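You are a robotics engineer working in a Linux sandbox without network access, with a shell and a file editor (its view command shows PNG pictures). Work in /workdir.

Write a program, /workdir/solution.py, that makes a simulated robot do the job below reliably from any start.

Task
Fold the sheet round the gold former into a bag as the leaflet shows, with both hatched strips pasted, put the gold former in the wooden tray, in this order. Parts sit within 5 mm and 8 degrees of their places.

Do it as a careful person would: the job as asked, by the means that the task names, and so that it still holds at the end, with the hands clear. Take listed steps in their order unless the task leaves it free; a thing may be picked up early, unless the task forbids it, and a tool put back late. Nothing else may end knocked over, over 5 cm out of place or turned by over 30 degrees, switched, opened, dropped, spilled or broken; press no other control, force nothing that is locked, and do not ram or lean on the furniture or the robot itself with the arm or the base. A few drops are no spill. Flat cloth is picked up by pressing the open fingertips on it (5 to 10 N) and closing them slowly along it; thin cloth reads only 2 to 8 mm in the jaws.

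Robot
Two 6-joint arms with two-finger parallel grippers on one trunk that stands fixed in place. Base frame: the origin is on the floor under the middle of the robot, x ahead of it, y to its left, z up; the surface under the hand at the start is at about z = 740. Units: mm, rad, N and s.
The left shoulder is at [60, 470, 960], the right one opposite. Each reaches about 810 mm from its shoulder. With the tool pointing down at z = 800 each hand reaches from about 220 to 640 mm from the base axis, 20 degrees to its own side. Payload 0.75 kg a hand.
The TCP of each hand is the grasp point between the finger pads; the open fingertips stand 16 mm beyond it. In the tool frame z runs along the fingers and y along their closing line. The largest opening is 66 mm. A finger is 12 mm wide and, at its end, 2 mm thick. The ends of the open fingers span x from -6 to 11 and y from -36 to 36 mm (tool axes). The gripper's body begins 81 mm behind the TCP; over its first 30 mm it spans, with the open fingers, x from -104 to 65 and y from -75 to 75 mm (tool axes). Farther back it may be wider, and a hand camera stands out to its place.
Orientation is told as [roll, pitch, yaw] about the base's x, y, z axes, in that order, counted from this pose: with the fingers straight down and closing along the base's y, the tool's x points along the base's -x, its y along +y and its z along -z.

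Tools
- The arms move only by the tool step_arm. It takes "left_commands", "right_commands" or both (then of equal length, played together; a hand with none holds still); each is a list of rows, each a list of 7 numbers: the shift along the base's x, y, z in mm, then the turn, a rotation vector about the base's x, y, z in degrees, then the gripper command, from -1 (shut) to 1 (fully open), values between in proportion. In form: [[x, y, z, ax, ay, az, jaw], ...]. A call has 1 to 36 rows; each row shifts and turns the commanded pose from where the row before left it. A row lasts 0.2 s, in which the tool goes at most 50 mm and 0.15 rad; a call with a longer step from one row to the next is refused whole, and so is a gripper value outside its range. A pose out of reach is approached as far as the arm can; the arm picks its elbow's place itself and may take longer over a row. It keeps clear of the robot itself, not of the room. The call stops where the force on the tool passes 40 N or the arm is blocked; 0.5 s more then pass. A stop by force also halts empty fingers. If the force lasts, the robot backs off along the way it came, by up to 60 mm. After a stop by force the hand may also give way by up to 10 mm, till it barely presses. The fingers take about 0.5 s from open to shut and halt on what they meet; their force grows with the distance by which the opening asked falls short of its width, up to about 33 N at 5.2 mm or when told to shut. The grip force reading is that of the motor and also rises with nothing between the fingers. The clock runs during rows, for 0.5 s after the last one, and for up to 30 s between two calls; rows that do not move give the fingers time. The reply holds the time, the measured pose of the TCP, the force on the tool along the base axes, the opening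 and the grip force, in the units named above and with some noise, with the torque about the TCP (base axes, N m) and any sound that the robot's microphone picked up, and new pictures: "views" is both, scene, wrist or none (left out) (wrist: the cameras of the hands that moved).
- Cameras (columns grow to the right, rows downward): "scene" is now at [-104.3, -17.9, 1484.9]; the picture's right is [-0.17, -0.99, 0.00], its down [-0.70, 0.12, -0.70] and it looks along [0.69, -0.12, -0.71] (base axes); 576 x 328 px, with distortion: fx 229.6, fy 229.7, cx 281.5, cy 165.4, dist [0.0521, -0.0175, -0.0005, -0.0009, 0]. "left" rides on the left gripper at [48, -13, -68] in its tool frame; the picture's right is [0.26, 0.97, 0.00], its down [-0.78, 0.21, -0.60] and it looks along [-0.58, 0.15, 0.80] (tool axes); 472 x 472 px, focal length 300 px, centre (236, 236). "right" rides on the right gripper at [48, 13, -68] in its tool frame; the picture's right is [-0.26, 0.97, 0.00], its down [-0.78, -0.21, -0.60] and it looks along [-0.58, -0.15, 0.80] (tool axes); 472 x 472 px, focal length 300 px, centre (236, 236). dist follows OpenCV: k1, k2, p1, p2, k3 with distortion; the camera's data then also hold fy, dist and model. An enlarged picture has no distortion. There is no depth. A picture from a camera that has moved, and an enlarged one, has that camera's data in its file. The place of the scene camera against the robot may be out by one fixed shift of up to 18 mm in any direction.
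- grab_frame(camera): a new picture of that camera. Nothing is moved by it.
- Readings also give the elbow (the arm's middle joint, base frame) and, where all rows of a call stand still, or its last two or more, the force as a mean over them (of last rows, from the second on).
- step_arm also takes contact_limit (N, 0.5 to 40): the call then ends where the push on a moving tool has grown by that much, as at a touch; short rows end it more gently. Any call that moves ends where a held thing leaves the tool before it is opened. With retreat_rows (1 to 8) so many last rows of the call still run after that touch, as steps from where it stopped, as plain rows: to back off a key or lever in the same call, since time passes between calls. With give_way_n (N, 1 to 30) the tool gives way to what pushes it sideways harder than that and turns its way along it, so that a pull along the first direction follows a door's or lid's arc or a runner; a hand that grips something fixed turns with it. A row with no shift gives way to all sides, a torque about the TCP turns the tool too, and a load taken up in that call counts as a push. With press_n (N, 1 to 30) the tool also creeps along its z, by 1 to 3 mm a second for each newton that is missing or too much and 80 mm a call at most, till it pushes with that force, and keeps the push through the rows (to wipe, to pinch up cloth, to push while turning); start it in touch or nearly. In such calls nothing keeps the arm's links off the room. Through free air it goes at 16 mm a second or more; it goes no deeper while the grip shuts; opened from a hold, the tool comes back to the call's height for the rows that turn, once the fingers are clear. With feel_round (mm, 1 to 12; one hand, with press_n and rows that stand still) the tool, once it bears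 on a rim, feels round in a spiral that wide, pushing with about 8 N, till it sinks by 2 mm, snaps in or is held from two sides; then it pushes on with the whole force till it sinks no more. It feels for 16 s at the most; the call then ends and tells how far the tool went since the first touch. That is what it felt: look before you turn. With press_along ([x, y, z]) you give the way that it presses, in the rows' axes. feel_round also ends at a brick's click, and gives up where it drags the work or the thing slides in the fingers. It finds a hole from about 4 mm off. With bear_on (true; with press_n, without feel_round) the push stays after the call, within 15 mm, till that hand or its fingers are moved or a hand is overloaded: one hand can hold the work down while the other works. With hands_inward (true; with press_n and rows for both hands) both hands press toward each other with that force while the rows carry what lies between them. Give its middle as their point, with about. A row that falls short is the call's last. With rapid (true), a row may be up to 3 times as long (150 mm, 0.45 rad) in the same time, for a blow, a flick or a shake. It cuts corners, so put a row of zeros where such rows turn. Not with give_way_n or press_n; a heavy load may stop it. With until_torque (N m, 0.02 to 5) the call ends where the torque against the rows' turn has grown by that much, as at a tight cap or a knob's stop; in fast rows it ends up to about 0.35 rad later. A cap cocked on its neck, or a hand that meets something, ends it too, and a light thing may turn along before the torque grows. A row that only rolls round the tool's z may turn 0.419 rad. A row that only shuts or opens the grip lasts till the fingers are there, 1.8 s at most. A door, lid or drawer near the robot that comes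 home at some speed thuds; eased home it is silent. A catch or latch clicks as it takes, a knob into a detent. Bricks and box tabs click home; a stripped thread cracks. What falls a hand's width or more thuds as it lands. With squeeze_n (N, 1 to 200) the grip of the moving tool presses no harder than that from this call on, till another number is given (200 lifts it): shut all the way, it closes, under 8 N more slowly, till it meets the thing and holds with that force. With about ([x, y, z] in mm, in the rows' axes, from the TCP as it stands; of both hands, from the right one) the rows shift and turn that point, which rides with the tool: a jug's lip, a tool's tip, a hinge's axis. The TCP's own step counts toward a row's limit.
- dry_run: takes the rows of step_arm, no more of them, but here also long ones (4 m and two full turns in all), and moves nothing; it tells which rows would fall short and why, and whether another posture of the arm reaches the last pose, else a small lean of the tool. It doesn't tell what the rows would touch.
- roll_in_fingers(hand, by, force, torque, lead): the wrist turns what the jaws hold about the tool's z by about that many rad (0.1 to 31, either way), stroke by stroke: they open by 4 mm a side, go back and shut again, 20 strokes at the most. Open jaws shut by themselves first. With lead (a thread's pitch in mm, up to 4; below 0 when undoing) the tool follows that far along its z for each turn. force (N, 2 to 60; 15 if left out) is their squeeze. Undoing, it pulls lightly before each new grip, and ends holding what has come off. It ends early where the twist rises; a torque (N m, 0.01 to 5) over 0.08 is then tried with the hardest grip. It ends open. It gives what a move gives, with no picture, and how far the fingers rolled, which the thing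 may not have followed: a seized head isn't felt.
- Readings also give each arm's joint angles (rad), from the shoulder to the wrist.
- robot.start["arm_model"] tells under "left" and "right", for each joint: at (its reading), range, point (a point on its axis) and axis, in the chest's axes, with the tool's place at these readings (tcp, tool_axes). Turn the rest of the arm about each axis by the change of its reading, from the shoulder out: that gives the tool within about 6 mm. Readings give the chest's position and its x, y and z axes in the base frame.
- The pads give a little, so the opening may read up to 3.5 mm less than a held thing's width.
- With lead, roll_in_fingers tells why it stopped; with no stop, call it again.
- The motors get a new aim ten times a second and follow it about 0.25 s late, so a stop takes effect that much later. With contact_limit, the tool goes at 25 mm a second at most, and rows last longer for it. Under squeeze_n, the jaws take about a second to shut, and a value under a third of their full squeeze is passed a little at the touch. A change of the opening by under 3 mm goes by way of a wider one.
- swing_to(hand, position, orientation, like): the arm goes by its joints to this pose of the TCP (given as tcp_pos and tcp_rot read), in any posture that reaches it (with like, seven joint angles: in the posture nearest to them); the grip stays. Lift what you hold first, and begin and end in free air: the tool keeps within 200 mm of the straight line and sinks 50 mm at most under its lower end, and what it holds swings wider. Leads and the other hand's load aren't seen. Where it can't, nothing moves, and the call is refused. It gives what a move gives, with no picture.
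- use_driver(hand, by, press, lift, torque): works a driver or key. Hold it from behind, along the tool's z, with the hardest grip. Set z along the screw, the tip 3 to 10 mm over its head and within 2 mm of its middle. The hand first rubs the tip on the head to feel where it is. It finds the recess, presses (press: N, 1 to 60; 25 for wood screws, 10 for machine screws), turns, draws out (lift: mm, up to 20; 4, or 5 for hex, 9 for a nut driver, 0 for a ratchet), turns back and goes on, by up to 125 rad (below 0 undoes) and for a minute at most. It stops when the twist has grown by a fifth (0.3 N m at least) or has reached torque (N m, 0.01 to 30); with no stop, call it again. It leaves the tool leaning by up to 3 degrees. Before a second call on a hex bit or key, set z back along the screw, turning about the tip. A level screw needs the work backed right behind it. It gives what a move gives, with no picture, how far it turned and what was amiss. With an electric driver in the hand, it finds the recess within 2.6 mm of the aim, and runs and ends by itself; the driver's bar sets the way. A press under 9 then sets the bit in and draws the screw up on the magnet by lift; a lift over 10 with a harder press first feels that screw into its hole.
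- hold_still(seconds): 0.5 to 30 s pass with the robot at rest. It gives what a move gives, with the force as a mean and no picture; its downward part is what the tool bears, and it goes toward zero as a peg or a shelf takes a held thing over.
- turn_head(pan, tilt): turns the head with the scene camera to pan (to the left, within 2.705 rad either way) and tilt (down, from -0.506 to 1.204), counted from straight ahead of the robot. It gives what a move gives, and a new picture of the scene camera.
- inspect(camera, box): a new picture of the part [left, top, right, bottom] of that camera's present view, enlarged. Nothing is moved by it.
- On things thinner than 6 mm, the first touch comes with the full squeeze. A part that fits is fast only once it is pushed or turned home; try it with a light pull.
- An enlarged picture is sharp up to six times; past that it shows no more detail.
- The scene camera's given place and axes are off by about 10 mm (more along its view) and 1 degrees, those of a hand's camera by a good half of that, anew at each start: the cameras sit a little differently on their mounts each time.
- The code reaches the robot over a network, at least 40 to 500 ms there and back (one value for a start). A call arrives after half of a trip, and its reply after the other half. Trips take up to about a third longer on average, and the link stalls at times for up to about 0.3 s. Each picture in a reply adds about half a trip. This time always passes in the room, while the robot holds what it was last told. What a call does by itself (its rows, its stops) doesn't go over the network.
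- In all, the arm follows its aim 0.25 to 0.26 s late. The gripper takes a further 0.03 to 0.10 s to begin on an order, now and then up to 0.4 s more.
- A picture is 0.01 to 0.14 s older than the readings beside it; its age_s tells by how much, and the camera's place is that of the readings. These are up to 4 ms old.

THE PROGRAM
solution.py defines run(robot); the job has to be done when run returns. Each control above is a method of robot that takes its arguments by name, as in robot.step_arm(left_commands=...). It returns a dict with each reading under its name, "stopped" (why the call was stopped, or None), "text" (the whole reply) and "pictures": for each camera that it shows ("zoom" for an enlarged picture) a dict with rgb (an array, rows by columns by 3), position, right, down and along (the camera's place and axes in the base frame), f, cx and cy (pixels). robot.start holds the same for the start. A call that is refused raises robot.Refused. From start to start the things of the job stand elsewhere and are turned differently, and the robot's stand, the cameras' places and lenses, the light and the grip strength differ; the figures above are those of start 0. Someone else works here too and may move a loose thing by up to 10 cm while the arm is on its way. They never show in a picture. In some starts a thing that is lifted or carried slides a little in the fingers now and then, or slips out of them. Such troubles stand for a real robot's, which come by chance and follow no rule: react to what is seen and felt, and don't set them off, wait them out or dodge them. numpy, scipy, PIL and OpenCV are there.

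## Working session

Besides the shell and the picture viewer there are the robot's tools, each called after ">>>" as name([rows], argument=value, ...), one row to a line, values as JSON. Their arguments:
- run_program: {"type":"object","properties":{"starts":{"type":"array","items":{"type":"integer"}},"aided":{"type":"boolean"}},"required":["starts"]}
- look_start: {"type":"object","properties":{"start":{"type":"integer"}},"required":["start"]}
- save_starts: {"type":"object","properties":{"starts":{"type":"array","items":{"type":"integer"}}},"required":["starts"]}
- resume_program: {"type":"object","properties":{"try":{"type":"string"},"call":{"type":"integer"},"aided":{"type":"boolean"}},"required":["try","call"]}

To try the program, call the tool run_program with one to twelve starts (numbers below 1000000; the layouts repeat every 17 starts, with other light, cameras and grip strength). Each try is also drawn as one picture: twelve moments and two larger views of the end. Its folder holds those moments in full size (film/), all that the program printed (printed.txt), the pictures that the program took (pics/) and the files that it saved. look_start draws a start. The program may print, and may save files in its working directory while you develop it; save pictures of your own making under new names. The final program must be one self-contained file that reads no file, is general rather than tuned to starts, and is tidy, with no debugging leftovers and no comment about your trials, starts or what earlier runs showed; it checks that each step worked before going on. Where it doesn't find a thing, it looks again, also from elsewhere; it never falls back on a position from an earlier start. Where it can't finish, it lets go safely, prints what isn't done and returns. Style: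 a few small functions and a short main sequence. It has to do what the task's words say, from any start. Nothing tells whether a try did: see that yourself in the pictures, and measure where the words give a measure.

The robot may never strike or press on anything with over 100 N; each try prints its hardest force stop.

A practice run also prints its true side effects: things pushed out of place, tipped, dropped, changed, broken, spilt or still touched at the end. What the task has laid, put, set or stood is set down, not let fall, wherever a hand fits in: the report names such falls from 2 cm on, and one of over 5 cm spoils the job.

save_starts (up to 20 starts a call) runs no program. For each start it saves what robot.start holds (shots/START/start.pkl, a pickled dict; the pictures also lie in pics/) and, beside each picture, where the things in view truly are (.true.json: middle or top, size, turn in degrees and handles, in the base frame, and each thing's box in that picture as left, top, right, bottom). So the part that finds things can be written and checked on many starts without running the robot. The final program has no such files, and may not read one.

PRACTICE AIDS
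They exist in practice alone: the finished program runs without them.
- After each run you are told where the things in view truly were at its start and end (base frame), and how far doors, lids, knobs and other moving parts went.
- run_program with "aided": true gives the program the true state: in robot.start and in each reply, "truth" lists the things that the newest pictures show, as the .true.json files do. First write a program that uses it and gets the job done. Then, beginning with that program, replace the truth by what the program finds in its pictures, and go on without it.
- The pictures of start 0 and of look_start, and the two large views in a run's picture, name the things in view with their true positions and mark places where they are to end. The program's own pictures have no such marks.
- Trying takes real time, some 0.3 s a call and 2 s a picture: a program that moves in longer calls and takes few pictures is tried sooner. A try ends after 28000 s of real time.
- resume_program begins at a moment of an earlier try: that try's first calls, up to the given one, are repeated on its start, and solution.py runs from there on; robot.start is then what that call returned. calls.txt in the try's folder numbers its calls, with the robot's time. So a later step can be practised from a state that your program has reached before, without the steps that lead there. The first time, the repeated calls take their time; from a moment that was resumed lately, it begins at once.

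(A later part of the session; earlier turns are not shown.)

```bash
cd /workdir && cat src/head.py src/base.py src/arm.py src/bench.py
```

```text
"""Folds the scored sheet round the gold former into a pasted bag, then puts the former in the wooden tray.

The arms are soft and their readings are off, so they are first gauged against the cameras. All places come from
pictures, by laying wire models on their edges. Units are mm, rad and N unless a docstring says degrees.
"""
from contextlib import suppress
from functools import partial
from itertools import product

import cv2
import numpy as np
from scipy.spatial import cKDTree
from scipy.spatial.distance import cdist
from scipy.spatial.transform import Rotation

TABLE = 740.0
SHOULDER = {'left': np.array([60.0, 470.0, 960.0]), 'right': np.array([60.0, -470.0, 960.0])}
SENSE = {'left': -1.0, 'right': 1.0}
UPPER, UPPER_BEND, FORE, HAND = 305.9, 0.196, 300.0, 200.0
LIMITS = np.array([[-3.054, 3.054], [-1.815, 1.221], [0.035, 3.106], [-3.054, 3.054], [-1.832, 2.199], [-3.054, 3.054]])
DOWN = np.diag([-1.0, 1.0, -1.0])
FLANGE = np.array([[0.0, 0, 1], [0, 1, 0], [-1, 0, 0]])
U, Z = np.array([1.0, 0.0, 0.0]), np.array([0.0, 0.0, 1.0])


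class Trouble(Exception):
    """A step that could not be done."""


# ---------------------------------------------------------------- kinematics, for one pose or for arrays of them

def rot(v):
    return Rotation.from_rotvec(v).as_matrix()


def rotvec(m):
    return Rotation.from_matrix(m).as_rotvec()


def about(axis, angle):
    m, i, j = np.zeros(np.shape(angle) + (3, 3)), (axis + 1) % 3, (axis + 2) % 3
    m[..., axis, axis], m[..., j, i], m[..., i, j] = 1, np.sin(angle), -np.sin(angle)
    m[..., i, i] = m[..., j, j] = np.cos(angle)
    return m


rx, ry, rz = (partial(about, axis) for axis in range(3))


def unit(v):
    v = np.asarray(v, float)
    return v / np.linalg.norm(v)


def wrap(a):
    return (a + np.pi) % (2 * np.pi) - np.pi


def links(side, q):
    """Elbow, wrist, and the axes of the arm's plane, of the rolled forearm and of the tool."""
    s, q = SENSE[side], np.moveaxis(q, -1, 0)
    plane = rz(s * q[0])
    elbow = SHOULDER[side] + UPPER * (plane @ ry(q[1] + UPPER_BEND))[..., 2]
    forearm = plane @ ry(q[1] + q[2] - np.pi / 2) @ rx(s * q[3])
    return elbow, elbow + FORE * forearm[..., 0], plane, forearm, forearm @ ry(q[4]) @ rx(s * q[5]) @ FLANGE


def forward(side, q):
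    _, wrist, _, _, r = links(side, q)
    return wrist + HAND * r[..., 2], r


def joint_axes(side, q):
    """A point on each joint's axis (the last one is the TCP), and the axes."""
    s, (elbow, wrist, plane, forearm, r) = SENSE[side], links(side, q)
    shoulder = np.broadcast_to(SHOULDER[side], elbow.shape)
    return (np.stack([shoulder, shoulder, elbow, wrist, wrist, wrist + HAND * r[..., 2]], -2),
            np.stack([s * plane[..., 2], plane[..., 1], plane[..., 1], s * forearm[..., 0], forearm[..., 1],
                      s * r[..., 2]], -2))


def inverse(side, p, r, bend=1.0):
    """Joint angles for a tool pose, with the wrist bent one way (1) or the other (-1); NaN if it is too far."""
    s, w = SENSE[side], p - HAND * r[..., 2] - SHOULDER[side]
    d = np.linalg.norm(w, axis=-1)
    d = np.where((d > 50) & (d < UPPER + FORE - 1), d, np.nan)
    bearing, rise = np.arctan2(w[..., 1], w[..., 0]), np.arcsin(w[..., 2] / d)
    lean = np.pi / 2 - rise - np.arccos((UPPER ** 2 + d * d - FORE ** 2) / (2 * UPPER * d))
    dip = np.arccos((FORE ** 2 + d * d - UPPER ** 2) / (2 * FORE * d)) - rise
    m = np.moveaxis(np.swapaxes(rz(bearing) @ ry(dip), -1, -2) @ r @ FLANGE.T, (-2, -1), (0, 1))
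    return np.stack([s * bearing, lean - UPPER_BEND, dip + np.pi / 2 - lean + UPPER_BEND,
                     s * np.arctan2(bend * m[1, 0], -bend * m[2, 0]), bend * np.arccos(np.clip(m[0, 0], -1, 1)),
                     s * np.arctan2(bend * m[0, 1], bend * m[0, 2])], -1)


def gravity(side, q):
    """The torque (N m) that the arm's own weight puts on each joint."""
    at, axes = joint_axes(side, q)
    torque = np.zeros(np.shape(q))
    for n, mass, share in ((2, 0.79, 0.7), (3, 0.73, 0.63), (5, 0.72, 0.48)):
        lever = (1 - share) * at[..., n - 1:n, :] + share * at[..., n:n + 1, :] - at[..., :n, :]
        torque[..., :n] += mass * 9.81e-3 * (lever[..., 0] * axes[..., :n, 1] - lever[..., 1] * axes[..., :n, 0])
    return torque


def leeway(q):
    """How far (rad) a posture is from the joints' ends, from a straight elbow and from a straight wrist."""
    ends = np.minimum(q - LIMITS[:, 0], LIMITS[:, 1] - q).min(-1)
    return np.nan_to_num(np.min([ends, q[..., 2] - 0.36, np.abs(q[..., 4]) - 0.14], 0) - 0.03, nan=-1)


def read_pose(reply, side):
    return (np.array(reply[side + '_tcp_pos'], float),
            Rotation.from_euler('xyz', reply[side + '_tcp_rot']).as_matrix() @ DOWN)


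def read_joints(reply, side):
    return np.delete(np.array(reply[side + '_joint angles'], float), 2)


# ---------------------------------------------------------------- the arms

TCP, TIP = np.zeros(3), np.array([0.0, 0.0, 16.0])
SAG = np.array([0, 3.4, 2.0, 11, 4, 0]) * 1e-3
FRICTION = np.array([3.0, 10.0, 7.5, 3.0, 4.2, 4.2]) * 1e-3
LOAD_FRICTION = np.array([0, 1.45, 0, 0, 0, 0]) * 1e-3
SOFTNESS = np.array([4, 3.85, 4, 11, 12, 40]) * 1e-3


def swing(*postures):
    """Joint path through postures, straight in the joints."""
    path = []
    for q0, q1 in zip(postures, postures[1:]):
        n = int(np.ceil(max(np.linalg.norm((q1 - q0) * [14, 14, 10, 7.5, 7.5, 7]), 1)))
        path += [q0 + (q1 - q0) * k / n for k in range(1, n + 1)]
    return path


class Arm:
    """One arm: maps true tool poses to joint readings, and leads the command by the joints' sag and friction."""

    def __init__(self, side, reply):
        self.side = side
        self.errors = np.zeros(13)  # joint zero errors, flex under load, turn and shift of the camera on its mount
        self.sent = read_pose(reply, side)
        self.read(reply)
        self.aim = self.q
        self.jaw = self.width
        self.push = np.zeros(3)  # the force (N) that the fingertips are to put on what they touch
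        view, (p, r) = View(reply['pictures'][side]), self.sent
        self.mount = (view.pos - p) @ r, r.T @ view.axes
        self.sense = np.zeros(6)  # the way that each joint last went
        self.lag = np.zeros(12)  # bias and extra friction of the joints, learned as the arm moves
        self.doubt = np.diag(np.r_[[0.003] * 6, 0.25 * FRICTION] ** 2)

    def read(self, reply):
        joints = read_joints(reply, self.side)
        q = inverse(self.side, *read_pose(reply, self.side), np.copysign(1, joints[4]))
        self.q = q if np.abs(q - joints).max() < 0.05 else joints
        self.width = reply[self.side + '_width']
        self.force = np.array(reply[self.side + '_wrist_force'], float)  # DBG

    def slip(self, q, errors):
        return errors[:6] + errors[6] * gravity(self.side, q)

    def pose(self, q=None, point=TIP, errors=None):
        q = self.q if q is None else q
        p, r = forward(self.side, q + self.slip(q, self.errors if errors is None else errors))
        return p + r @ point, r

    def camera(self, q, errors):
        """Place and axes of the hand camera; without joint readings, in the tool's axes."""
        p, r = (TCP, np.eye(3)) if q is None else self.pose(q, TCP, errors)
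        return p + r @ (self.mount[0] + errors[10:]), r @ rot(errors[7:10]) @ self.mount[1]

    def bearing(self, place):
        d = place[..., :2] - SHOULDER[self.side][:2]
        return np.degrees(np.arctan2(d[..., 1], d[..., 0]))

    def solve(self, p, r, point=TIP, bend=None):
        """Joint readings that truly put this point of the tool at p; NaN where the arm has no leeway."""
        q = inverse(self.side, p - r @ point, r, bend or np.sign(self.aim[4]))
        q = wrap(q - self.slip(q, self.errors))
        return np.where(leeway(q)[..., None] > 0, q, np.nan)

    def line(self, *poses, point=TIP, step=8.0, turn=0.09):
        """Joint path through (place, orientation) pairs on straight lines."""
        path, (p0, r0) = [], self.pose(self.aim, point)
        for p1, r1 in poses:
            spin = rotvec(r1 @ r0.T)
            n = int(np.ceil(max(np.linalg.norm(p1 - p0) / step, np.linalg.norm(spin) / turn, 1)))
            path += [self.solve(p0 + (p1 - p0) * k / n, rot(spin * k / n) @ r0, point) for k in range(1, n + 1)]
            p0, r0 = p1, r1
        if not np.abs(np.diff([self.aim] + path, axis=0)).max() < 1.0:
            raise Trouble(f'the {self.side} arm does not reach {np.round(p0)}')
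        return path

    def rows(self, path, ease):
        """Rows that lead each joint by its friction. With ease the lead is dropped at the end, so nothing creeps on."""
        rows, held, sense = [], self.aim.copy(), np.zeros(6)
        for q in path + path[-1:] * 2:
            going = np.abs(q - held) > 0.12 * FRICTION
            sense[going], held[going] = np.sign(q - held)[going], q[going]
            rows += self.rows_to(q, sense)
        self.aim, self.sense = path[-1], sense
        return rows + (self.rows_to(self.aim, 0) if ease else [])

    def rows_to(self, q, sense):
        load, (at, axes) = gravity(self.side, q), joint_axes(self.side, q)
        lead = sense * (FRICTION + LOAD_FRICTION * np.abs(load) + self.lag[6:]) - SAG * load - self.lag[:6]
        p, r = forward(self.side, q + lead + SOFTNESS * (np.cross(axes, at[5] - at) @ self.push) / 1000)
        shift, spin = p - self.sent[0], rotvec(r @ self.sent[1].T)
        n = int(max(np.linalg.norm(shift) / 49, np.linalg.norm(spin) / 0.147)) + 1
        self.sent = p, r
        return [[*(shift / n).tolist(), *np.degrees(spin / n).tolist(), self.jaw_command()]] * n

    def jaw_command(self):
        return float(np.clip(self.jaw / 33 - 1, -1, 1))

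    def learn(self, before):
        """Kalman update of the lag model from where a free move came to rest."""
        travel = np.abs(self.q - before)
        moved = (self.sense != 0) & (travel > 0.003)
        h = np.hstack([np.eye(6), -np.diag(self.sense)])[moved]
        fresh = 0.35 + min(1.0, 2 * travel.max())
        self.doubt += np.diag((fresh * np.r_[[0.0015] * 6, 0.05 * FRICTION]) ** 2)
        gain = self.doubt @ h.T @ np.linalg.inv(h @ self.doubt @ h.T + 0.001 ** 2 * np.eye(len(h)))
        self.lag += gain @ np.clip(self.q - self.aim, -0.01, 0.01)[moved]
        self.lag = np.clip(self.lag, np.r_[[-0.015] * 6, -0.5 * FRICTION], np.r_[[0.015] * 6, FRICTION])
        self.doubt -= gain @ h @ self.doubt


class Rig:
    """Both arms and the calls that move them."""

    def __init__(self, robot):
        self.robot = robot
        self.left, self.right = Arm('left', robot.start), Arm('right', robot.start)

    def set_posture(self, arm, q):
        """Lets the robot take a posture by its joints; the commanded pose is then known exactly."""
        p, r = forward(arm.side, q)
        arm.read(self.robot.swing_to(hand=arm.side, position=p.tolist(), like=np.insert(q, 2, 0).tolist(),
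                                     orientation=Rotation.from_matrix(r @ DOWN).as_euler('xyz').tolist()))
        arm.sent, arm.aim = (p, r), arm.q

    def play(self, paths, free=True, ease=True, **options):
        """Runs joint paths, given by arm, together. free says that they end touching nothing."""
        before = {arm: arm.q for arm in paths}
        rows = {arm: arm.rows(path, ease) for arm, path in paths.items()}
        count = max(map(len, rows.values()))
        for r in rows.values():
            r += [[0.0] * 6 + r[-1][6:]] * (count - len(r))
        for part in np.array_split(np.arange(count), (count + 35) // 36):
            commands = {arm.side + '_commands': [r[k] for k in part] for arm, r in rows.items()}
            reply = self.robot.step_arm(**commands, **options)
            self.left.read(reply)
            self.right.read(reply)
            if reply['stopped']:
                for arm in paths:
                    arm.sent, arm.aim = read_pose(reply, arm.side), arm.q
                raise Trouble(reply['stopped'])
        for arm in paths:
            if np.abs(arm.q - arm.aim).max() > 0.2:
                self.set_posture(arm, arm.q)
                raise Trouble(f'the {arm.side} arm left its path')
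            if free:
                arm.learn(before[arm])
                arm.aim = arm.q
        return reply

    def move(self, arm, *poses, point=TIP, step=8.0, turn=0.09, within=None, **options):
        """Moves on straight lines; with within, corrects the end until the point is that near (mm)."""
        reply = self.play({arm: arm.line(*poses, point=point, step=step, turn=turn)}, **options)
        for _ in range(2 if within else 0):
            if np.linalg.norm(arm.pose(point=point)[0] - poses[-1][0]) > within:
                reply = self.play({arm: arm.line(poses[-1], point=point)}, **options)
        return reply

    def grip(self, arm, opening, **options):
        arm.jaw = opening
        arm.read(self.robot.step_arm(**{arm.side + '_commands': [[0.0] * 6 + [arm.jaw_command()]] * 5}, **options))
        return arm.width


def hand(heading, tilt, roll=0.0):
    """Tool orientation (degrees): the fingers lean from straight down toward heading, rolled about their own axis."""
    return rz(np.radians(heading)) @ ry(-np.radians(tilt)) @ rz(np.radians(roll)) @ DOWN


# ---------------------------------------------------------------- the robot at its table

PLACE = np.array([10, 10, 0.1])
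ALL_YAWS = np.radians(np.arange(-180, 180, 5))


class Bench:
    """Arms, scene camera and what is known of the things on the table."""

    def __init__(self, robot):
        self.robot, self.rig, self.room = robot, Rig(robot), Room()
        self.left, self.right = self.arms = self.rig.left, self.rig.right
        self.move, self.grip = self.rig.move, self.rig.grip
        self.work = FLAT.copy()
        for arm in self.arms:
            self.rig.set_posture(arm, self.rest(1))
        self.eye = Eye(robot)
        self.survey = self.brace = None

    def at(self, *point):
        """A point given in the sheet's axes."""
        return WORK.place(self.work, point)

    def toward(self, *direction):
        return rz(self.work[YAW]) @ direction

    @staticmethod
    def rest(bend):
        return np.array([0, -0.3, 1.8, 0, 1.3 if bend > 0 else -0.5, 0])

    def gap(self, arm, q):
        """Distance of a hand from everything, the other hand and the level of the work's top included."""
        other = self.right if arm is self.left else self.left
        points = carried(arm.pose(q, TCP), hand_points(OPEN))
        return min(self.room.hand_gap(arm, q, OPEN), points[:, 2].min() - WORK.corners(self.work)[:, 2].max(),
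                   cdist(points, carried(other.pose(point=TCP), hand_points(other.jaw))).min() - 15)

    def travel(self, arm, goal, margin=25.0, **options):
        """Takes the arm through free air to a posture, over the things on the table where need be."""
        arm.push = np.zeros(3)
        if goal[4] * arm.aim[4] < 0:
            self.park(arm)
            self.rig.set_posture(arm, self.rest(goal[4]))
        out, down = self.way_up(arm, arm.aim, margin), self.way_up(arm, goal, margin)[::-1]
        wanted = min(margin, self.gap(arm, out[-1]) - 3, self.gap(arm, down[0]) - 3)
        routes = [[]] + [[raised(arm, out[-1], h), raised(arm, down[0], h)] for h in (1050, 1130, 1240)]
        routes.append([routes[-1][0], self.rest(goal[4]), routes[-1][1]])
        lacks = [max(wanted - min(self.gap(arm, q) for q in swing(out[-1], *route, down[0])), 0) for route in routes]
        if min(lacks): print('   lacks', np.array(lacks), wanted)  # DBG
        if min(lacks) > margin / 2:
            raise Trouble(f'no clear way for the {arm.side} arm')
        return self.rig.play({arm: swing(*out, *routes[np.argmin(lacks)], *down)}, **options)

    def way_up(self, arm, q, margin):
        """Postures that take the hand up from q, edging away from what is near, until it is in the clear."""
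        way, (p, r) = [q], arm.pose(q)
        steps = np.array([[0, 0, 20], [8, 0, 20], [0, 8, 20], [-8, 0, 20], [0, -8, 20]])
        while len(way) < 10 and self.gap(arm, way[-1]) < margin + 15:
            higher = arm.solve(p + steps, r, bend=np.sign(q[4]))
            near = np.flatnonzero(np.abs(higher - way[-1]).max(1) < 1)
            if not len(near):
                break
            k = near[np.minimum(self.room.hand_gap(arm, higher[near], OPEN), 15).argmax()]
            way.append(higher[k])
            p = p + steps[k]
        return way

    def park(self, *arms):
        for arm in arms or self.arms:
            if np.abs(arm.aim - self.rest(arm.aim[4])).max() > 0.1:
                self.travel(arm, self.rest(arm.aim[4]))

    def choose(self, arm, ways, bends=(1, -1)):
        """Room, number and wrist bend of the best of some ways: roomy enough, early in the list, bent as the arm is."""
        options = [(self.room.rate(arm, way, bend)[-1], k, bend) for k, way in enumerate(ways) for bend in bends]
        return max(options, key=lambda o: min(o[0], 15) - o[1] / len(ways) + 1.5 * o[2] * np.sign(arm.aim[4]))

    def approach(self, arm, ways, bends=(1, -1)):
        """Picks one of several ways, takes the hand to its first pose and returns its number."""
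        room, k, bend = self.choose(arm, ways, bends)
        if room < -8:
            raise Trouble(f'no room for the {arm.side} hand')
        arm.jaw = ways[k].jaw
        self.travel(arm, arm.solve(ways[k].places[0], ways[k].turns[0], ways[k].point, bend))
        return k

    def follow(self, arm, way, **options):
        return self.move(arm, *way.poses(), point=way.point, **options)

    def lift(self, arm, *shift):
        """Ends a push and draws the hand away by a shift in the sheet's axes."""
        arm.push, (p, r) = np.zeros(3), arm.pose(arm.aim)
        self.move(arm, (p + self.toward(*shift), r))

    def hand_view(self, arm, on_tool=False):
        """A new picture of a hand's camera, placed in the base frame or in the tool's axes."""
        view = View(self.robot.grab_frame(camera=arm.side)['pictures'][arm.side])
        view.pos, view.axes = arm.camera(None if on_tool else arm.q, arm.errors)
        return view

    def lookouts(self, state):
        """Views of a thing's last place and of the whole table by the scene camera, then by each hand that is free."""
        if state[X] > 0:
            yield self.eye.look(frame(state)[0], 700), None
        for width in (1350, 900):
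            yield self.eye.look(np.array([410, 90, TABLE]), width), None
        for arm in self.arms:
            for turn in (0.3, 0.9) if arm.jaw or arm.width < 10 else ():
                self.travel(arm, np.array([turn, 0, 1.45, 0, 2, 0]))
                view = self.hand_view(arm)
                self.park(arm)
                yield view, arm

    def search(self, name, model, state, yaws=ALL_YAWS, width=560, rough=None):
        """Finds a thing anywhere on the table, by a rough model first if one is given. Returns the fit."""
        spread = np.r_[PLACE * [1, 1, len(yaws) > 1], np.zeros(len(state) - 3)]
        for view, arm in self.lookouts(state):
            score, guess = locate(view, rough or model, yaws)
            print('   search', name, round(score, 2), guess[:3] * [1, 1, 57.3], end='')  # DBG
            if score > 0.35:
                guess = np.r_[guess, state[3:]]
                close = self.eye.look(frame(guess)[0] + 30 * Z, width)
                for v in (close, view) if arm else (close,):
                    fit = Fit(v, model, guess, spread).refine((16, 8), (COLOUR,)).refine((10, 5, 3))
                    print(' fit', round(fit.share, 2), fit.count, fit.state[:3] * [1, 1, 57.3]); show(fit, name)  # DBG
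                    if fit.share > 0.35:
                        return fit
        raise Trouble(f'the {name} is not to be seen')

    def find_holder(self):
        self.room.holder = self.search('holder', HOLDER, self.room.holder, [0], 400).state

    def find_tray(self):
        self.room.tray = self.search('tray', TRAY, self.room.tray, ALL_YAWS[18:54]).state

    def find_work(self):
        fit = self.search('sheet', WORK, self.work, rough=wrapped_former() if self.work[R_BACK] > 1 else FORMER)
        self.work = fit.state
        return fit

    def confirm(self, model, state, within=5):
        """Makes sure, with the hands on the spot, that a thing still lies where it was found."""
        view = self.eye.look(model.corners(state).mean(0), 560)
        fit = Fit(view, model, state, np.r_[0.06 * within * PLACE, np.zeros(len(state) - 3)]).refine((within, 3))
        print('   confirm', round(fit.share, 2), fit.count, (fit.state - state)[:3] * [1, 1, 57.3])  # DBG
        if fit.share < 0.35 or np.abs(model.corners(fit.state) - model.corners(state)).max() > within:
            show(fit, 'moved')  # DBG
            raise Trouble('a thing is not where it was expected')
        return fit

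    def hands_in(self, view):
        """The part of a view that the hands may cover."""
        return np.any([silhouette(view, carried(a.pose(point=TCP), hand_points(a.width))) for a in self.arms], 0)

    def confirm_tray(self):
        """Hand and former hide most of its edges; but no table may show where it should be, and no wood beside it."""
        view = self.eye.look(frame(self.room.tray)[0], 560)
        shape = paint(view, TRAY, self.room.tray)
        inside = cv2.erode(shape, np.ones((7, 7))) == WOOD
        beside = cv2.dilate(shape, np.ones((51, 51))) > cv2.dilate(shape, np.ones((9, 9)))
        bare = (view.yellow < 0.13) & (view.light > -0.2)
        amiss = (inside & bare | beside & view.wood) & ~self.hands_in(view)
        print('   tray amiss', amiss.sum() / inside.sum())  # DBG
        if amiss.sum() > 0.08 * inside.sum():
            raise Trouble('the tray has been moved')

    def viewpoints(self, arm, count):
        """Postures, as unlike as can be, from which the hand camera sees the work."""
        target, dice = self.at(0, 0, 35), np.random.default_rng(0)
        aside, tilt, roll, far = dice.uniform([-50, 0, -95, 190], [50, 60, 95, 320], (500, 4)).T
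        r = hand(arm.bearing(target) + aside, tilt, roll)
        q = arm.solve(target - r @ arm.mount[1] @ unit([0, -0.3, 1]) * far[:, None], r, arm.mount[0], 1)
        options = np.array([o for o in q[leeway(q) > 0.15] if self.gap(arm, o) > 45])
        if not len(options):
            return []
        chosen = [options.mean(0)]
        for _ in range(count):
            apart = np.linalg.norm((options[:, None] - chosen) * [2, 2, 2, 1, 1.5, 0.7], axis=2).min(1)
            chosen.append(options[apart.argmax()])
        return sorted(chosen[1:], key=lambda o: o[3] - 0.5 * o[5])

    def calibrate(self, arm, count):
        """Shows the flat work to the scene camera and then, from so many postures, to a hand's camera."""
        view = self.find_work().view
        self.survey.new_station(self.work, 5 * PLACE)
        self.survey.add(self.eye, None, sight_work(view, self.work, 0.02, 15))
        pictures, good, arm.jaw = [], 0, OPEN
        for q in self.viewpoints(arm, count):
            pictures.append(self.travel(arm, q, margin=42, views='wrist')['pictures'][arm.side])
            view = View(pictures[-1])
            view.pos, view.axes = arm.camera(arm.q, arm.errors)
            self.work[:3] = self.survey.station
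            fit = sight_work(view, self.work, 0.06, 10, arm.pose()[0])
            print(round(fit.share, 2), fit.x[-3:], end=' ')  # DBG
            if fit.share > 0.55:
                self.survey.add(arm, arm.q, fit)
                good += 1
        self.park(arm)
        if good < 0.6 * count:
            raise Trouble(f'the {arm.side} camera does not make out the sheet')
        fit = sight_fingers(arm, pictures)
        print('fingers', round(fit.share, 2))  # DBG
        if fit.share > 0.6:
            self.survey.add(arm, None, fit)
        self.work[:3] = self.survey.station
        self.confirm(WORK, self.work)
```

```bash
cd /workdir && cat src/vision.py
```

```text
# ---------------------------------------------------------------- pictures

def pale_colour(image):
    """The usual colour of table and paper in a picture. Overexposed pixels tell of its brightness only."""
    top, low = image.max(2), image.min(2)
    pale = (top - low < 0.35 * top) & (top > 0.45 * np.percentile(top, 95))
    sound = pale & (top < 250)
    if sound.sum() < 200:
        return np.full(3, max(np.percentile(top, 70), 150))
    return np.median(image[sound], axis=0) * np.median(low[pale]) / np.median(low[sound])


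class View:
    """An undistorted picture with its camera's place and the colour measures that the fits use."""

    def __init__(self, picture):
        self.rgb = np.asarray(picture['rgb'])
        self.pos = np.array(picture['position'], float)
        axes = np.array([picture['right'], picture['down'], picture['along']], float).T
        self.axes = rot(rotvec(axes))
        self.f, self.centre = float(picture['f']), np.array([picture['cx'], picture['cy']]) - 0.5
        im = cv2.GaussianBlur(self.rgb.astype(np.float32), (0, 0), 0.8)
        r, g, b = np.moveaxis(im / pale_colour(im).astype(np.float32), 2, 0)
        self.light = np.log((r + g + b) / 3 + 0.25)
        self.yellow = ((r + g) / 2 - b) / ((r + g) / 2 + 0.08)
        self.tint = (r + g) / 2 - b
        self.hue = (r - g) / np.maximum(r - b, 0.02)
        self.blank = im.min(2) > 250
        self.blue = b - r > 0.35 * (b + 0.08)
        self.dark = (np.maximum(r, b) < 0.42) & (self.yellow < 0.25)
        self.gold = (self.yellow > 0.33) & (self.hue < 0.38)
        self.wood = (self.yellow > 0.17) & (self.hue > 0.44) & (self.hue < 0.8) & ~self.dark

    def project(self, points, pos=None, axes=None):
        d = (np.asarray(points) - (self.pos if pos is None else pos)) @ (self.axes if axes is None else axes)
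        return self.centre + self.f * d[..., :2] / np.maximum(d[..., 2:], 1.0)

    def ray(self, pixel):
        d = (np.asarray(pixel, float) - self.centre) / self.f
        return np.concatenate([d, np.ones(d.shape[:-1] + (1,))], -1) @ self.axes.T

    def on_level(self, pixel, z):
        d = self.ray(pixel)
        return self.pos + d * (z - self.pos[2]) / d[..., 2:]

    def inside(self, pixel, margin=2):
        h, w = self.light.shape
        return ((pixel > margin) & (pixel < [w - 1 - margin, h - 1 - margin])).all(-1)

    def sample(self, image, pixel):
        pixel = np.atleast_2d(np.asarray(pixel, np.float32))
        grid = np.clip(pixel.reshape(pixel.shape[0], -1, 2), -9, 9999)
        out = cv2.remap(image.astype(np.float32), grid, None, cv2.INTER_LINEAR, borderMode=cv2.BORDER_REPLICATE)
        return out.reshape(pixel.shape[:-1])


WHITE, GOLD, WOOD = range(3)
COLOUR, PAPER, LINE, FOLD = range(4)  # kinds of edges


def find_edges(view, pixel, normal, kind, reach):
    """For each model point, up to three offsets along its normal at which the picture has an edge of its kind.

    Also tells at which of the points an edge could show at all, being neither behind a hand nor overexposed.
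    """
    steps = np.arange(-reach - 4, reach + 5)
    grid = pixel[:, None] + steps[None, :, None] * normal[:, None]
    light, tint = view.sample(view.light, grid), view.sample(view.tint, grid)
    blocked = (view.sample(view.dark, grid) > 0.5) | ~view.inside(grid, 0)

    def at(a, k):
        return a[:, 4 + k:a.shape[1] - 4 + k]
    dims = (at(light, -1) - at(light, 1) + at(light, -2) - at(light, 2)) / 2
    pales = (at(tint, -1) - at(tint, 1) + at(tint, -2) - at(tint, 2)) / 2
    ridge = np.minimum(at(light, -2) + at(light, -3), at(light, 2) + at(light, 3)) / 2 - at(light, 0)
    score = np.choose(kind[:, None], [pales / 0.07, np.maximum(dims - pales, -0.6 * dims) / 0.035,
                                      ridge / 0.025, np.abs(dims) / 0.04])
    covered = np.any([at(blocked, k) for k in range(-4, 5)], 0)
    peak = (score[:, 1:-1] > score[:, :-2]) & (score[:, 1:-1] >= score[:, 2:]) & ~covered[:, 1:-1]
    height = np.where(peak, score[:, 1:-1], 0)
    best = np.argsort(-height, 1)[:, :3]
    a, b, c = (np.take_along_axis(score, best + k, 1) for k in range(3))
    offset = best + 1 - reach + np.clip(0.5 * (a - c) / np.minimum(a - 2 * b + c, -1e-6), -0.5, 0.5)
    height = np.take_along_axis(height, best, 1)
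    offset[(height < 1) | (height < 0.4 * height[:, :1])] = np.nan
    outshone = (view.sample(view.blank, grid[:, reach + 2:reach + 7]) > 0.5).all(1) & (kind != COLOUR)
    return offset, ~covered[:, reach] & ~outshone


def hidden(points, eye, polygons):
    """Which points lie behind one of the flat convex polygons, seen from the eye."""
    ray = points - eye
    length = np.linalg.norm(ray, axis=1)
    out = np.zeros(len(points), bool)
    for p in polygons:
        n = np.cross(p[1] - p[0], p[2] - p[1])
        t = ((p[0] - eye) @ n) / (ray @ n + 1e-9)
        inward = np.cross(n, np.roll(p, -1, 0) - p)
        within = ((eye + t[:, None] * ray) @ inward.T > (p * inward).sum(1)).all(1)
        out |= within & (t > 0) & ((1 - t) * length > 0.6)
    return out


def fill(image, pixels, value):
    return cv2.fillConvexPoly(image, cv2.convexHull(np.round(pixels).astype(np.int32)), value)


def silhouette(view, body):
    return fill(np.zeros(view.light.shape, np.uint8), view.project(body), 1) > 0


def paint(view, model, state, *camera):
    """The colours that a model would show in a view."""
    image = np.zeros(view.light.shape, np.uint8)
    for body, colour in model.layers(model.corners(state), view.pos):
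        fill(image, view.project(body, *camera), colour)
    return image


class Fit:
    """Lays a wire model on the edges of one picture.

    The unknowns are the model's state and six numbers that correct the camera (turn about a pivot, shift).
    spread is their prior standard deviation; a zero keeps one fixed.
    """

    def __init__(self, view, model, state, spread, turn=0.0, shift=0.0, pivot=None):
        self.view, self.model = view, model
        self.prior = np.r_[state, np.zeros(6)]
        self.x = self.prior.copy()
        self.spread = np.r_[np.broadcast_to(spread, len(state)), [turn] * 3, [shift] * 3]
        self.free = np.flatnonzero(self.spread)
        self.pivot = view.pos if pivot is None else pivot
        self.share, self.count = 0.0, 0
        self.information = np.zeros((len(self.x), len(self.x)))

    @property
    def state(self):
        return self.x[:-6].copy()

    def camera(self, x=None):
        x = self.x if x is None else x
        r = rot(x[-6:-3])
        return self.pivot + r @ (self.view.pos - self.pivot) + x[-3:], r @ self.view.axes

    def samples(self, kinds):
        """Points along the visible edges, as weights on the model's corners, with pixel, outward normal and kind."""
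        view, (pos, axes) = self.view, self.camera()
        corners = self.model.corners(self.state)
        weights, ahead, middle, kind = [], [], [], []
        for i, j, k, inner in self.model.edges(corners, pos):
            if k in kinds:
                size = view.f / max(np.linalg.norm((corners[i] + corners[j]) / 2 - pos), 80)
                n = int(np.clip(np.linalg.norm(corners[j] - corners[i]) * size / 6, 1, 40))
                w = np.zeros((n, len(corners)))
                w[:, j] = (np.arange(n) + 0.7) / (n + 0.4)
                w[:, i] = 1 - w[:, j]
                weights.append(w)
                ahead += [unit(corners[j] - corners[i])] * n
                middle += [inner] * n
                kind += [k] * n
        weights = np.vstack(weights)
        points = weights @ corners
        pixel = view.project(points, pos, axes)
        normal = (view.project(points + ahead, pos, axes) - pixel)[:, ::-1] * [1, -1]
        normal /= np.linalg.norm(normal, axis=1, keepdims=True) + 1e-9
        inward = view.project(0.98 * points + 0.02 * np.array(middle), pos, axes) - pixel
        normal *= np.where((normal * inward).sum(1) > 0, -1, 1)[:, None]
        seen = view.inside(pixel) & ((points - pos) @ axes[:, 2] > 25)
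        seen &= ~hidden(points, pos, self.model.faces(corners))
        return weights[seen], pixel[seen], normal[seen], np.array(kind)[seen]

    def centre_on(self, mask, bodies, reach):
        """Shifts the camera so that the image of these convex bodies covers the mask best."""
        view, (pos, axes) = self.view, self.camera()
        shape = np.zeros(np.array(mask.shape) // 4 + 2 * (reach // 4), np.float32)
        for body in bodies:
            fill(shape, view.project(body, pos, axes) / 4 + reach // 4, 1.0)
        votes = np.where(mask, 1, np.where(view.dark, 0, -1)).astype(np.float32)
        votes = cv2.resize(votes, (mask.shape[1] // 4, mask.shape[0] // 4), interpolation=cv2.INTER_AREA)
        score = cv2.matchTemplate(shape, votes, cv2.TM_CCORR)
        offsets = np.abs(np.arange(len(score)) - reach // 4)
        best = cv2.minMaxLoc(score - 0.2 * (offsets + offsets[:, None]))[3]
        shift = 4 * (np.array(best) - reach // 4)
        depth = (np.vstack(bodies).mean(0) - pos) @ axes[:, 2]
        self.x[-3:] += axes[:, :2] @ shift * depth / view.f
        return self

    def refine(self, reaches, kinds=(COLOUR, PAPER, LINE, FOLD)):
        for reach in reaches:
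            weights, pixel, normal, kind = self.samples(kinds)
            if len(pixel) < 6:
                self.share, self.count = 0.0, 0
                break
            offsets, clear = find_edges(self.view, pixel, normal, kind, reach)

            def moved(x):
                now = self.view.project(weights @ self.model.corners(x[:-6]), *self.camera(x))
                return ((now - pixel) * normal).sum(1)
            steps = np.diag(self.spread)[self.free]
            slope = np.array([moved(self.x + 0.01 * s) * 100 for s in steps]).reshape(len(steps), len(pixel)).T
            pull = (self.prior - self.x)[self.free] / self.spread[self.free]
            d = np.zeros(len(steps))
            for scale in np.geomspace(reach, max(1.0, reach / 5), 6):
                miss = np.nan_to_num(offsets - (slope @ d)[:, None], nan=1e3)
                miss = miss[np.arange(len(miss)), np.abs(miss).argmin(1)]
                w = 1 / (1 + (miss / scale) ** 2) ** 2 / (4 + scale ** 2)
                normal_matrix = slope.T @ (slope * w[:, None])
                d += np.linalg.solve(normal_matrix + np.eye(len(d)), slope.T @ (w * miss) + pull - d)
            self.x += d @ steps
            self.count = int((np.abs(miss) < self.model.SLACK).sum())
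            self.share = self.count / max(clear.sum(), 1)
            self.information[np.ix_(self.free, self.free)] = normal_matrix / np.outer(*[self.spread[self.free]] * 2)
        return self

    def scan(self, k, values):
        """The value of one unknown at which the edges that it moves and the gold that it hides fit best."""
        view, support = self.view, []
        votes = np.where(view.dark, 0, np.clip((view.yellow - 0.25) / 0.15, -1, 1))
        for value in values:
            self.x[k] = value
            moving = (self.model.corners(self.state + (np.arange(len(self.state)) == k))
                      != self.model.corners(self.state)).any(1)
            weights, pixel, normal, kind = self.samples((PAPER,))
            offsets, clear = find_edges(view, pixel, normal, kind, 5)
            hit = np.exp(-0.5 * (np.nan_to_num(offsets, nan=9) / 2) ** 2).max(1)
            gold = paint(view, self.model, self.state, *self.camera()) == GOLD
            support.append((hit - 0.4)[(weights @ moving > 0.25) & clear].sum() + votes[gold].sum() / 40)
        self.x[k] = self.prior[k] = values[np.argmax(support)]
        print('   scan', k, (support - max(support)).round().astype(int))  # DBG
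        return self.x[k]


# ---------------------------------------------------------------- the sheet and the former

# State of the work: the sheet's place, the former's place on it, and the nine crease angles.
(X, Y, YAW, FORMER_U, FORMER_V, FORMER_YAW, L_SIDE, L_BACK, L_TUCK, L_POINT,
 R_SIDE, R_BACK, R_TUCK, R_POINT, BOTTOM) = range(15)
FLAT = np.r_[np.zeros(6), np.radians([11.4, 6.4, 0, 0, 11.4, 6.4, 0, 0, 20])]
BOX_FACES = [(0, 1, 3, 2), (4, 6, 7, 5), (0, 4, 5, 1), (2, 3, 7, 6), (0, 2, 6, 4), (1, 5, 7, 3)]


def box(us, vs, zs):
    return np.array([[u, v, z] for u in us for v in vs for z in zs], float)


def outline(corners, faces, eye):
    """The edges of a convex body that border its image."""
    sides = set()
    for face in faces:
        p = corners[list(face)]
        if np.cross(p[1] - p[0], p[2] - p[1]) @ (eye - p[0]) > 0:
            sides ^= {tuple(sorted(e)) for e in zip(face, face[1:] + face[:1])}
    return sides


BLOCK, HANDLE = box((-77.3, 92.7), (-49, 49), (1, 49)), box((92.7, 144.7), (-14, 14), (11, 39))


def back_to_front(parts, eye):
    return sorted(parts, key=lambda part: -np.linalg.norm(part[0].mean(0) - eye))


class Work:
    """Wire model of sheet and former. Sheet axes: u toward the handle, v to its left, z up from the table."""
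    SLACK = 1.5  # pixels by which an edge may miss and still count

    @staticmethod
    def place(state, points):
        return np.asarray(points, float) @ rz(state[YAW]).T + [state[X], state[Y], TABLE]

    @staticmethod
    def wing(state, sign):
        """Root, outward direction and inner normal of the side flap and of the back flap on one side."""
        k = L_SIDE if sign > 0 else R_SIDE
        root, out = np.array([0, sign * 50.0, 0.5]), []
        for angle in (state[k], state[k] + state[k + 1]):
            along = np.array([0, sign * np.cos(angle), np.sin(angle)])
            out.append((root, along, np.array([0, -sign * np.sin(angle), np.cos(angle)])))
            root = root + along * (50.0 if sign > 0 else 51.3)
        return out

    @staticmethod
    def bottom(state, a, v=0.0):
        return np.array([-81.4 - a * np.cos(state[BOTTOM]), v, 0.5 + a * np.sin(state[BOTTOM])])

    def corners(self, state):
        former = np.vstack([BLOCK, HANDLE]) @ rz(state[FORMER_YAW]).T + [state[FORMER_U], state[FORMER_V], 0]
        p = [[-81.4, -50, 0.5], [81.5, -50, 0.5], [81.5, 50, 0.5], [-81.4, 50, 0.5]]
        p += [self.bottom(state, a, v) for a, v in ((0, 49), (48, 32), (48, -32), (0, -49))]
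        for sign, k in ((1, L_TUCK), (-1, R_TUCK)):
            (r1, a1, n1), (r2, a2, n2) = self.wing(state, sign)
            p += [r1 - 78.6 * U, r2 - 78.6 * U, r2 + 81.5 * U, r1 + 81.5 * U]
            p += [r2 - 77 * U, r2 + 61.3 * a2 - 77 * U, r2 + 61.3 * a2 + 81.5 * U, r2 + 81.5 * U]
            d = 30 * (n1 * np.sin(state[k]) - U * np.cos(state[k])) - 78.6 * U
            p += [r1 + 1.5 * a1 - 78.6 * U, r1 + 13 * a1 + d, r2 - 13 * a1 + d, r2 - 1.5 * a1 - 78.6 * U]
            d = 34 * (n2 * np.sin(state[k + 1]) - U * np.cos(state[k + 1])) - 80 * U
            p += [r2 + a2 - 80 * U, r2 + 18.5 * a2 + d, r2 + 48.5 * a2 + d, r2 + 49 * a2 - 80 * U]
        p += [r2 + b * a2 + a * U + 0.5 * n2 for a, b in ((-70.5, 42.5), (-70.5, 58.8), (76, 58.8), (76, 42.5))]
        p += [self.bottom(state, a, v) + 0.5 * Z for a, v in ((22.3, 30.2), (40.3, 30.2), (40.3, -30.2), (22.3, -30.2))]
        return self.place(state, np.vstack([former, p]))

    def faces(self, corners):
        solids = [corners[k + np.array(f)] for k in (0, 8) for f in BOX_FACES]
        return solids + list(corners[16:56].reshape(-1, 4, 3))

    @staticmethod
    def panels(corners, eye):
        """Middle and inner normal of each panel, and how squarely its inner side faces the eye."""
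        panels = corners[16:].reshape(-1, 4, 3)
        middle = panels.mean(1)
        normal = np.cross(panels[:, 1] - panels[:, 0], panels[:, 2] - panels[:, 1])
        normal *= (np.array([1, 1, -1, -1, -1, -1, 1, 1, 1, 1, 1, 1]) / np.linalg.norm(normal, axis=1))[:, None]
        return middle, normal, ((eye - middle) * normal).sum(1) / np.linalg.norm(eye - middle, axis=1)

    def layers(self, corners, eye):
        """The convex parts with their colours, from back to front."""
        outer = corners[16:].reshape(-1, 4, 3)[self.panels(corners, eye)[2] < 0]
        return back_to_front([(corners[:8], GOLD), (corners[8:16], WOOD)], eye) + [(panel, WHITE) for panel in outer]

    def edges(self, corners, eye):
        out = [(i, j, COLOUR, corners[:8].mean(0)) for i, j in outline(corners, BOX_FACES, eye)]
        middle, normal, facing = self.panels(corners, eye)
        for k, cut in enumerate(((), (0, 1, 2)) + ((2,), (1, 2), (0, 1, 2), (0, 1, 2)) * 2):
            out += [(16 + 4 * k + e, 17 + 4 * k + e, PAPER, middle[k]) for e in cut]
        for k, parent in ((1, 0), (3, 2), (4, 2), (5, 3), (7, 6), (8, 6), (9, 7)):
            if facing[k] * facing[parent] < 0:
                kind = PAPER
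            else:
                kind = LINE if normal[k] @ normal[parent] > 0.9 else FOLD
            out.append((16 + 4 * k, 19 + 4 * k, kind, middle[k]))
        for k in (10, 11):
            if facing[k] > 0.3:
                out += [(16 + 4 * k + e, 16 + 4 * k + (e + 1) % 4, LINE, middle[k]) for e in range(4)]
        return out


WORK = Work()


class Solids:
    """Wire model of a thing made of convex bodies (points, faces, colour), to be found by the colour of the first.

    Its state is x, y and yaw; level is the height of its origin.
    """
    SLACK = 2.2

    def __init__(self, *bodies, level=TABLE):
        self.points = np.vstack([body[0] for body in bodies])
        self.level, self.bodies, self.colour, first = level, [], bodies[0][2], 0
        for points, faces, colour in bodies:
            faces = [tuple(first + k for k in face) for face in faces]
            self.bodies.append((slice(first, first + len(points)), faces, colour))
            first += len(points)

    def corners(self, state):
        return self.points @ rz(state[2]).T + [state[0], state[1], self.level]

    def faces(self, corners):
        return [corners[list(f)] for _, faces, colour in self.bodies if colour != self.colour for f in faces]

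    def layers(self, corners, eye):
        return back_to_front([(corners[part], colour) for part, _, colour in self.bodies], eye)

    def edges(self, corners, eye):
        return [(i, j, COLOUR, corners[part].mean(0)) for part, faces, colour in self.bodies if colour == self.colour
                for i, j in outline(corners, faces, eye)]


def cylinder(radius, low, high, colour, n=24):
    a = 2 * np.pi * np.arange(n) / n
    points = np.array([[radius * np.cos(t), radius * np.sin(t), z] for z in (low, high) for t in a])
    walls = [(k, (k + 1) % n, n + (k + 1) % n, n + k) for k in range(n)]
    return points, walls + [tuple(range(n - 1, -1, -1)), tuple(range(n, 2 * n))], colour


def wrapped_former(mouth=81.5):
    """The former, covered by paper up to the mouth."""
    return Solids((box((mouth, 92.7), (-49, 49), (1, 49)), BOX_FACES, GOLD), (HANDLE, BOX_FACES, WOOD),
                  (box((-80, mouth), (-50, 50), (0, 50)), BOX_FACES, WHITE))


FINGER = np.array([[x[k], y[k], (-30, 16.1)[k]] for x in ((-18, -1.9), (17.6, 8.2))
                   for y in ((37.7, 33.4), (55, 35.2)) for k in (0, 1)])
FINGERS = Solids((FINGER, BOX_FACES, None), (FINGER[[2, 3, 0, 1, 6, 7, 4, 5]] * [1, -1, 1], BOX_FACES, None), level=0)
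FORMER = Solids((BLOCK, BOX_FACES, GOLD), (HANDLE, BOX_FACES, WOOD))
TRAY = Solids((box((-144, 144), (-74, 74), (0, 20)), BOX_FACES, WOOD))
HOLDER = Solids(cylinder(40, 0, 7, WOOD), cylinder(29, 7, 74, WOOD), cylinder(19, 74, 144, WHITE))
```

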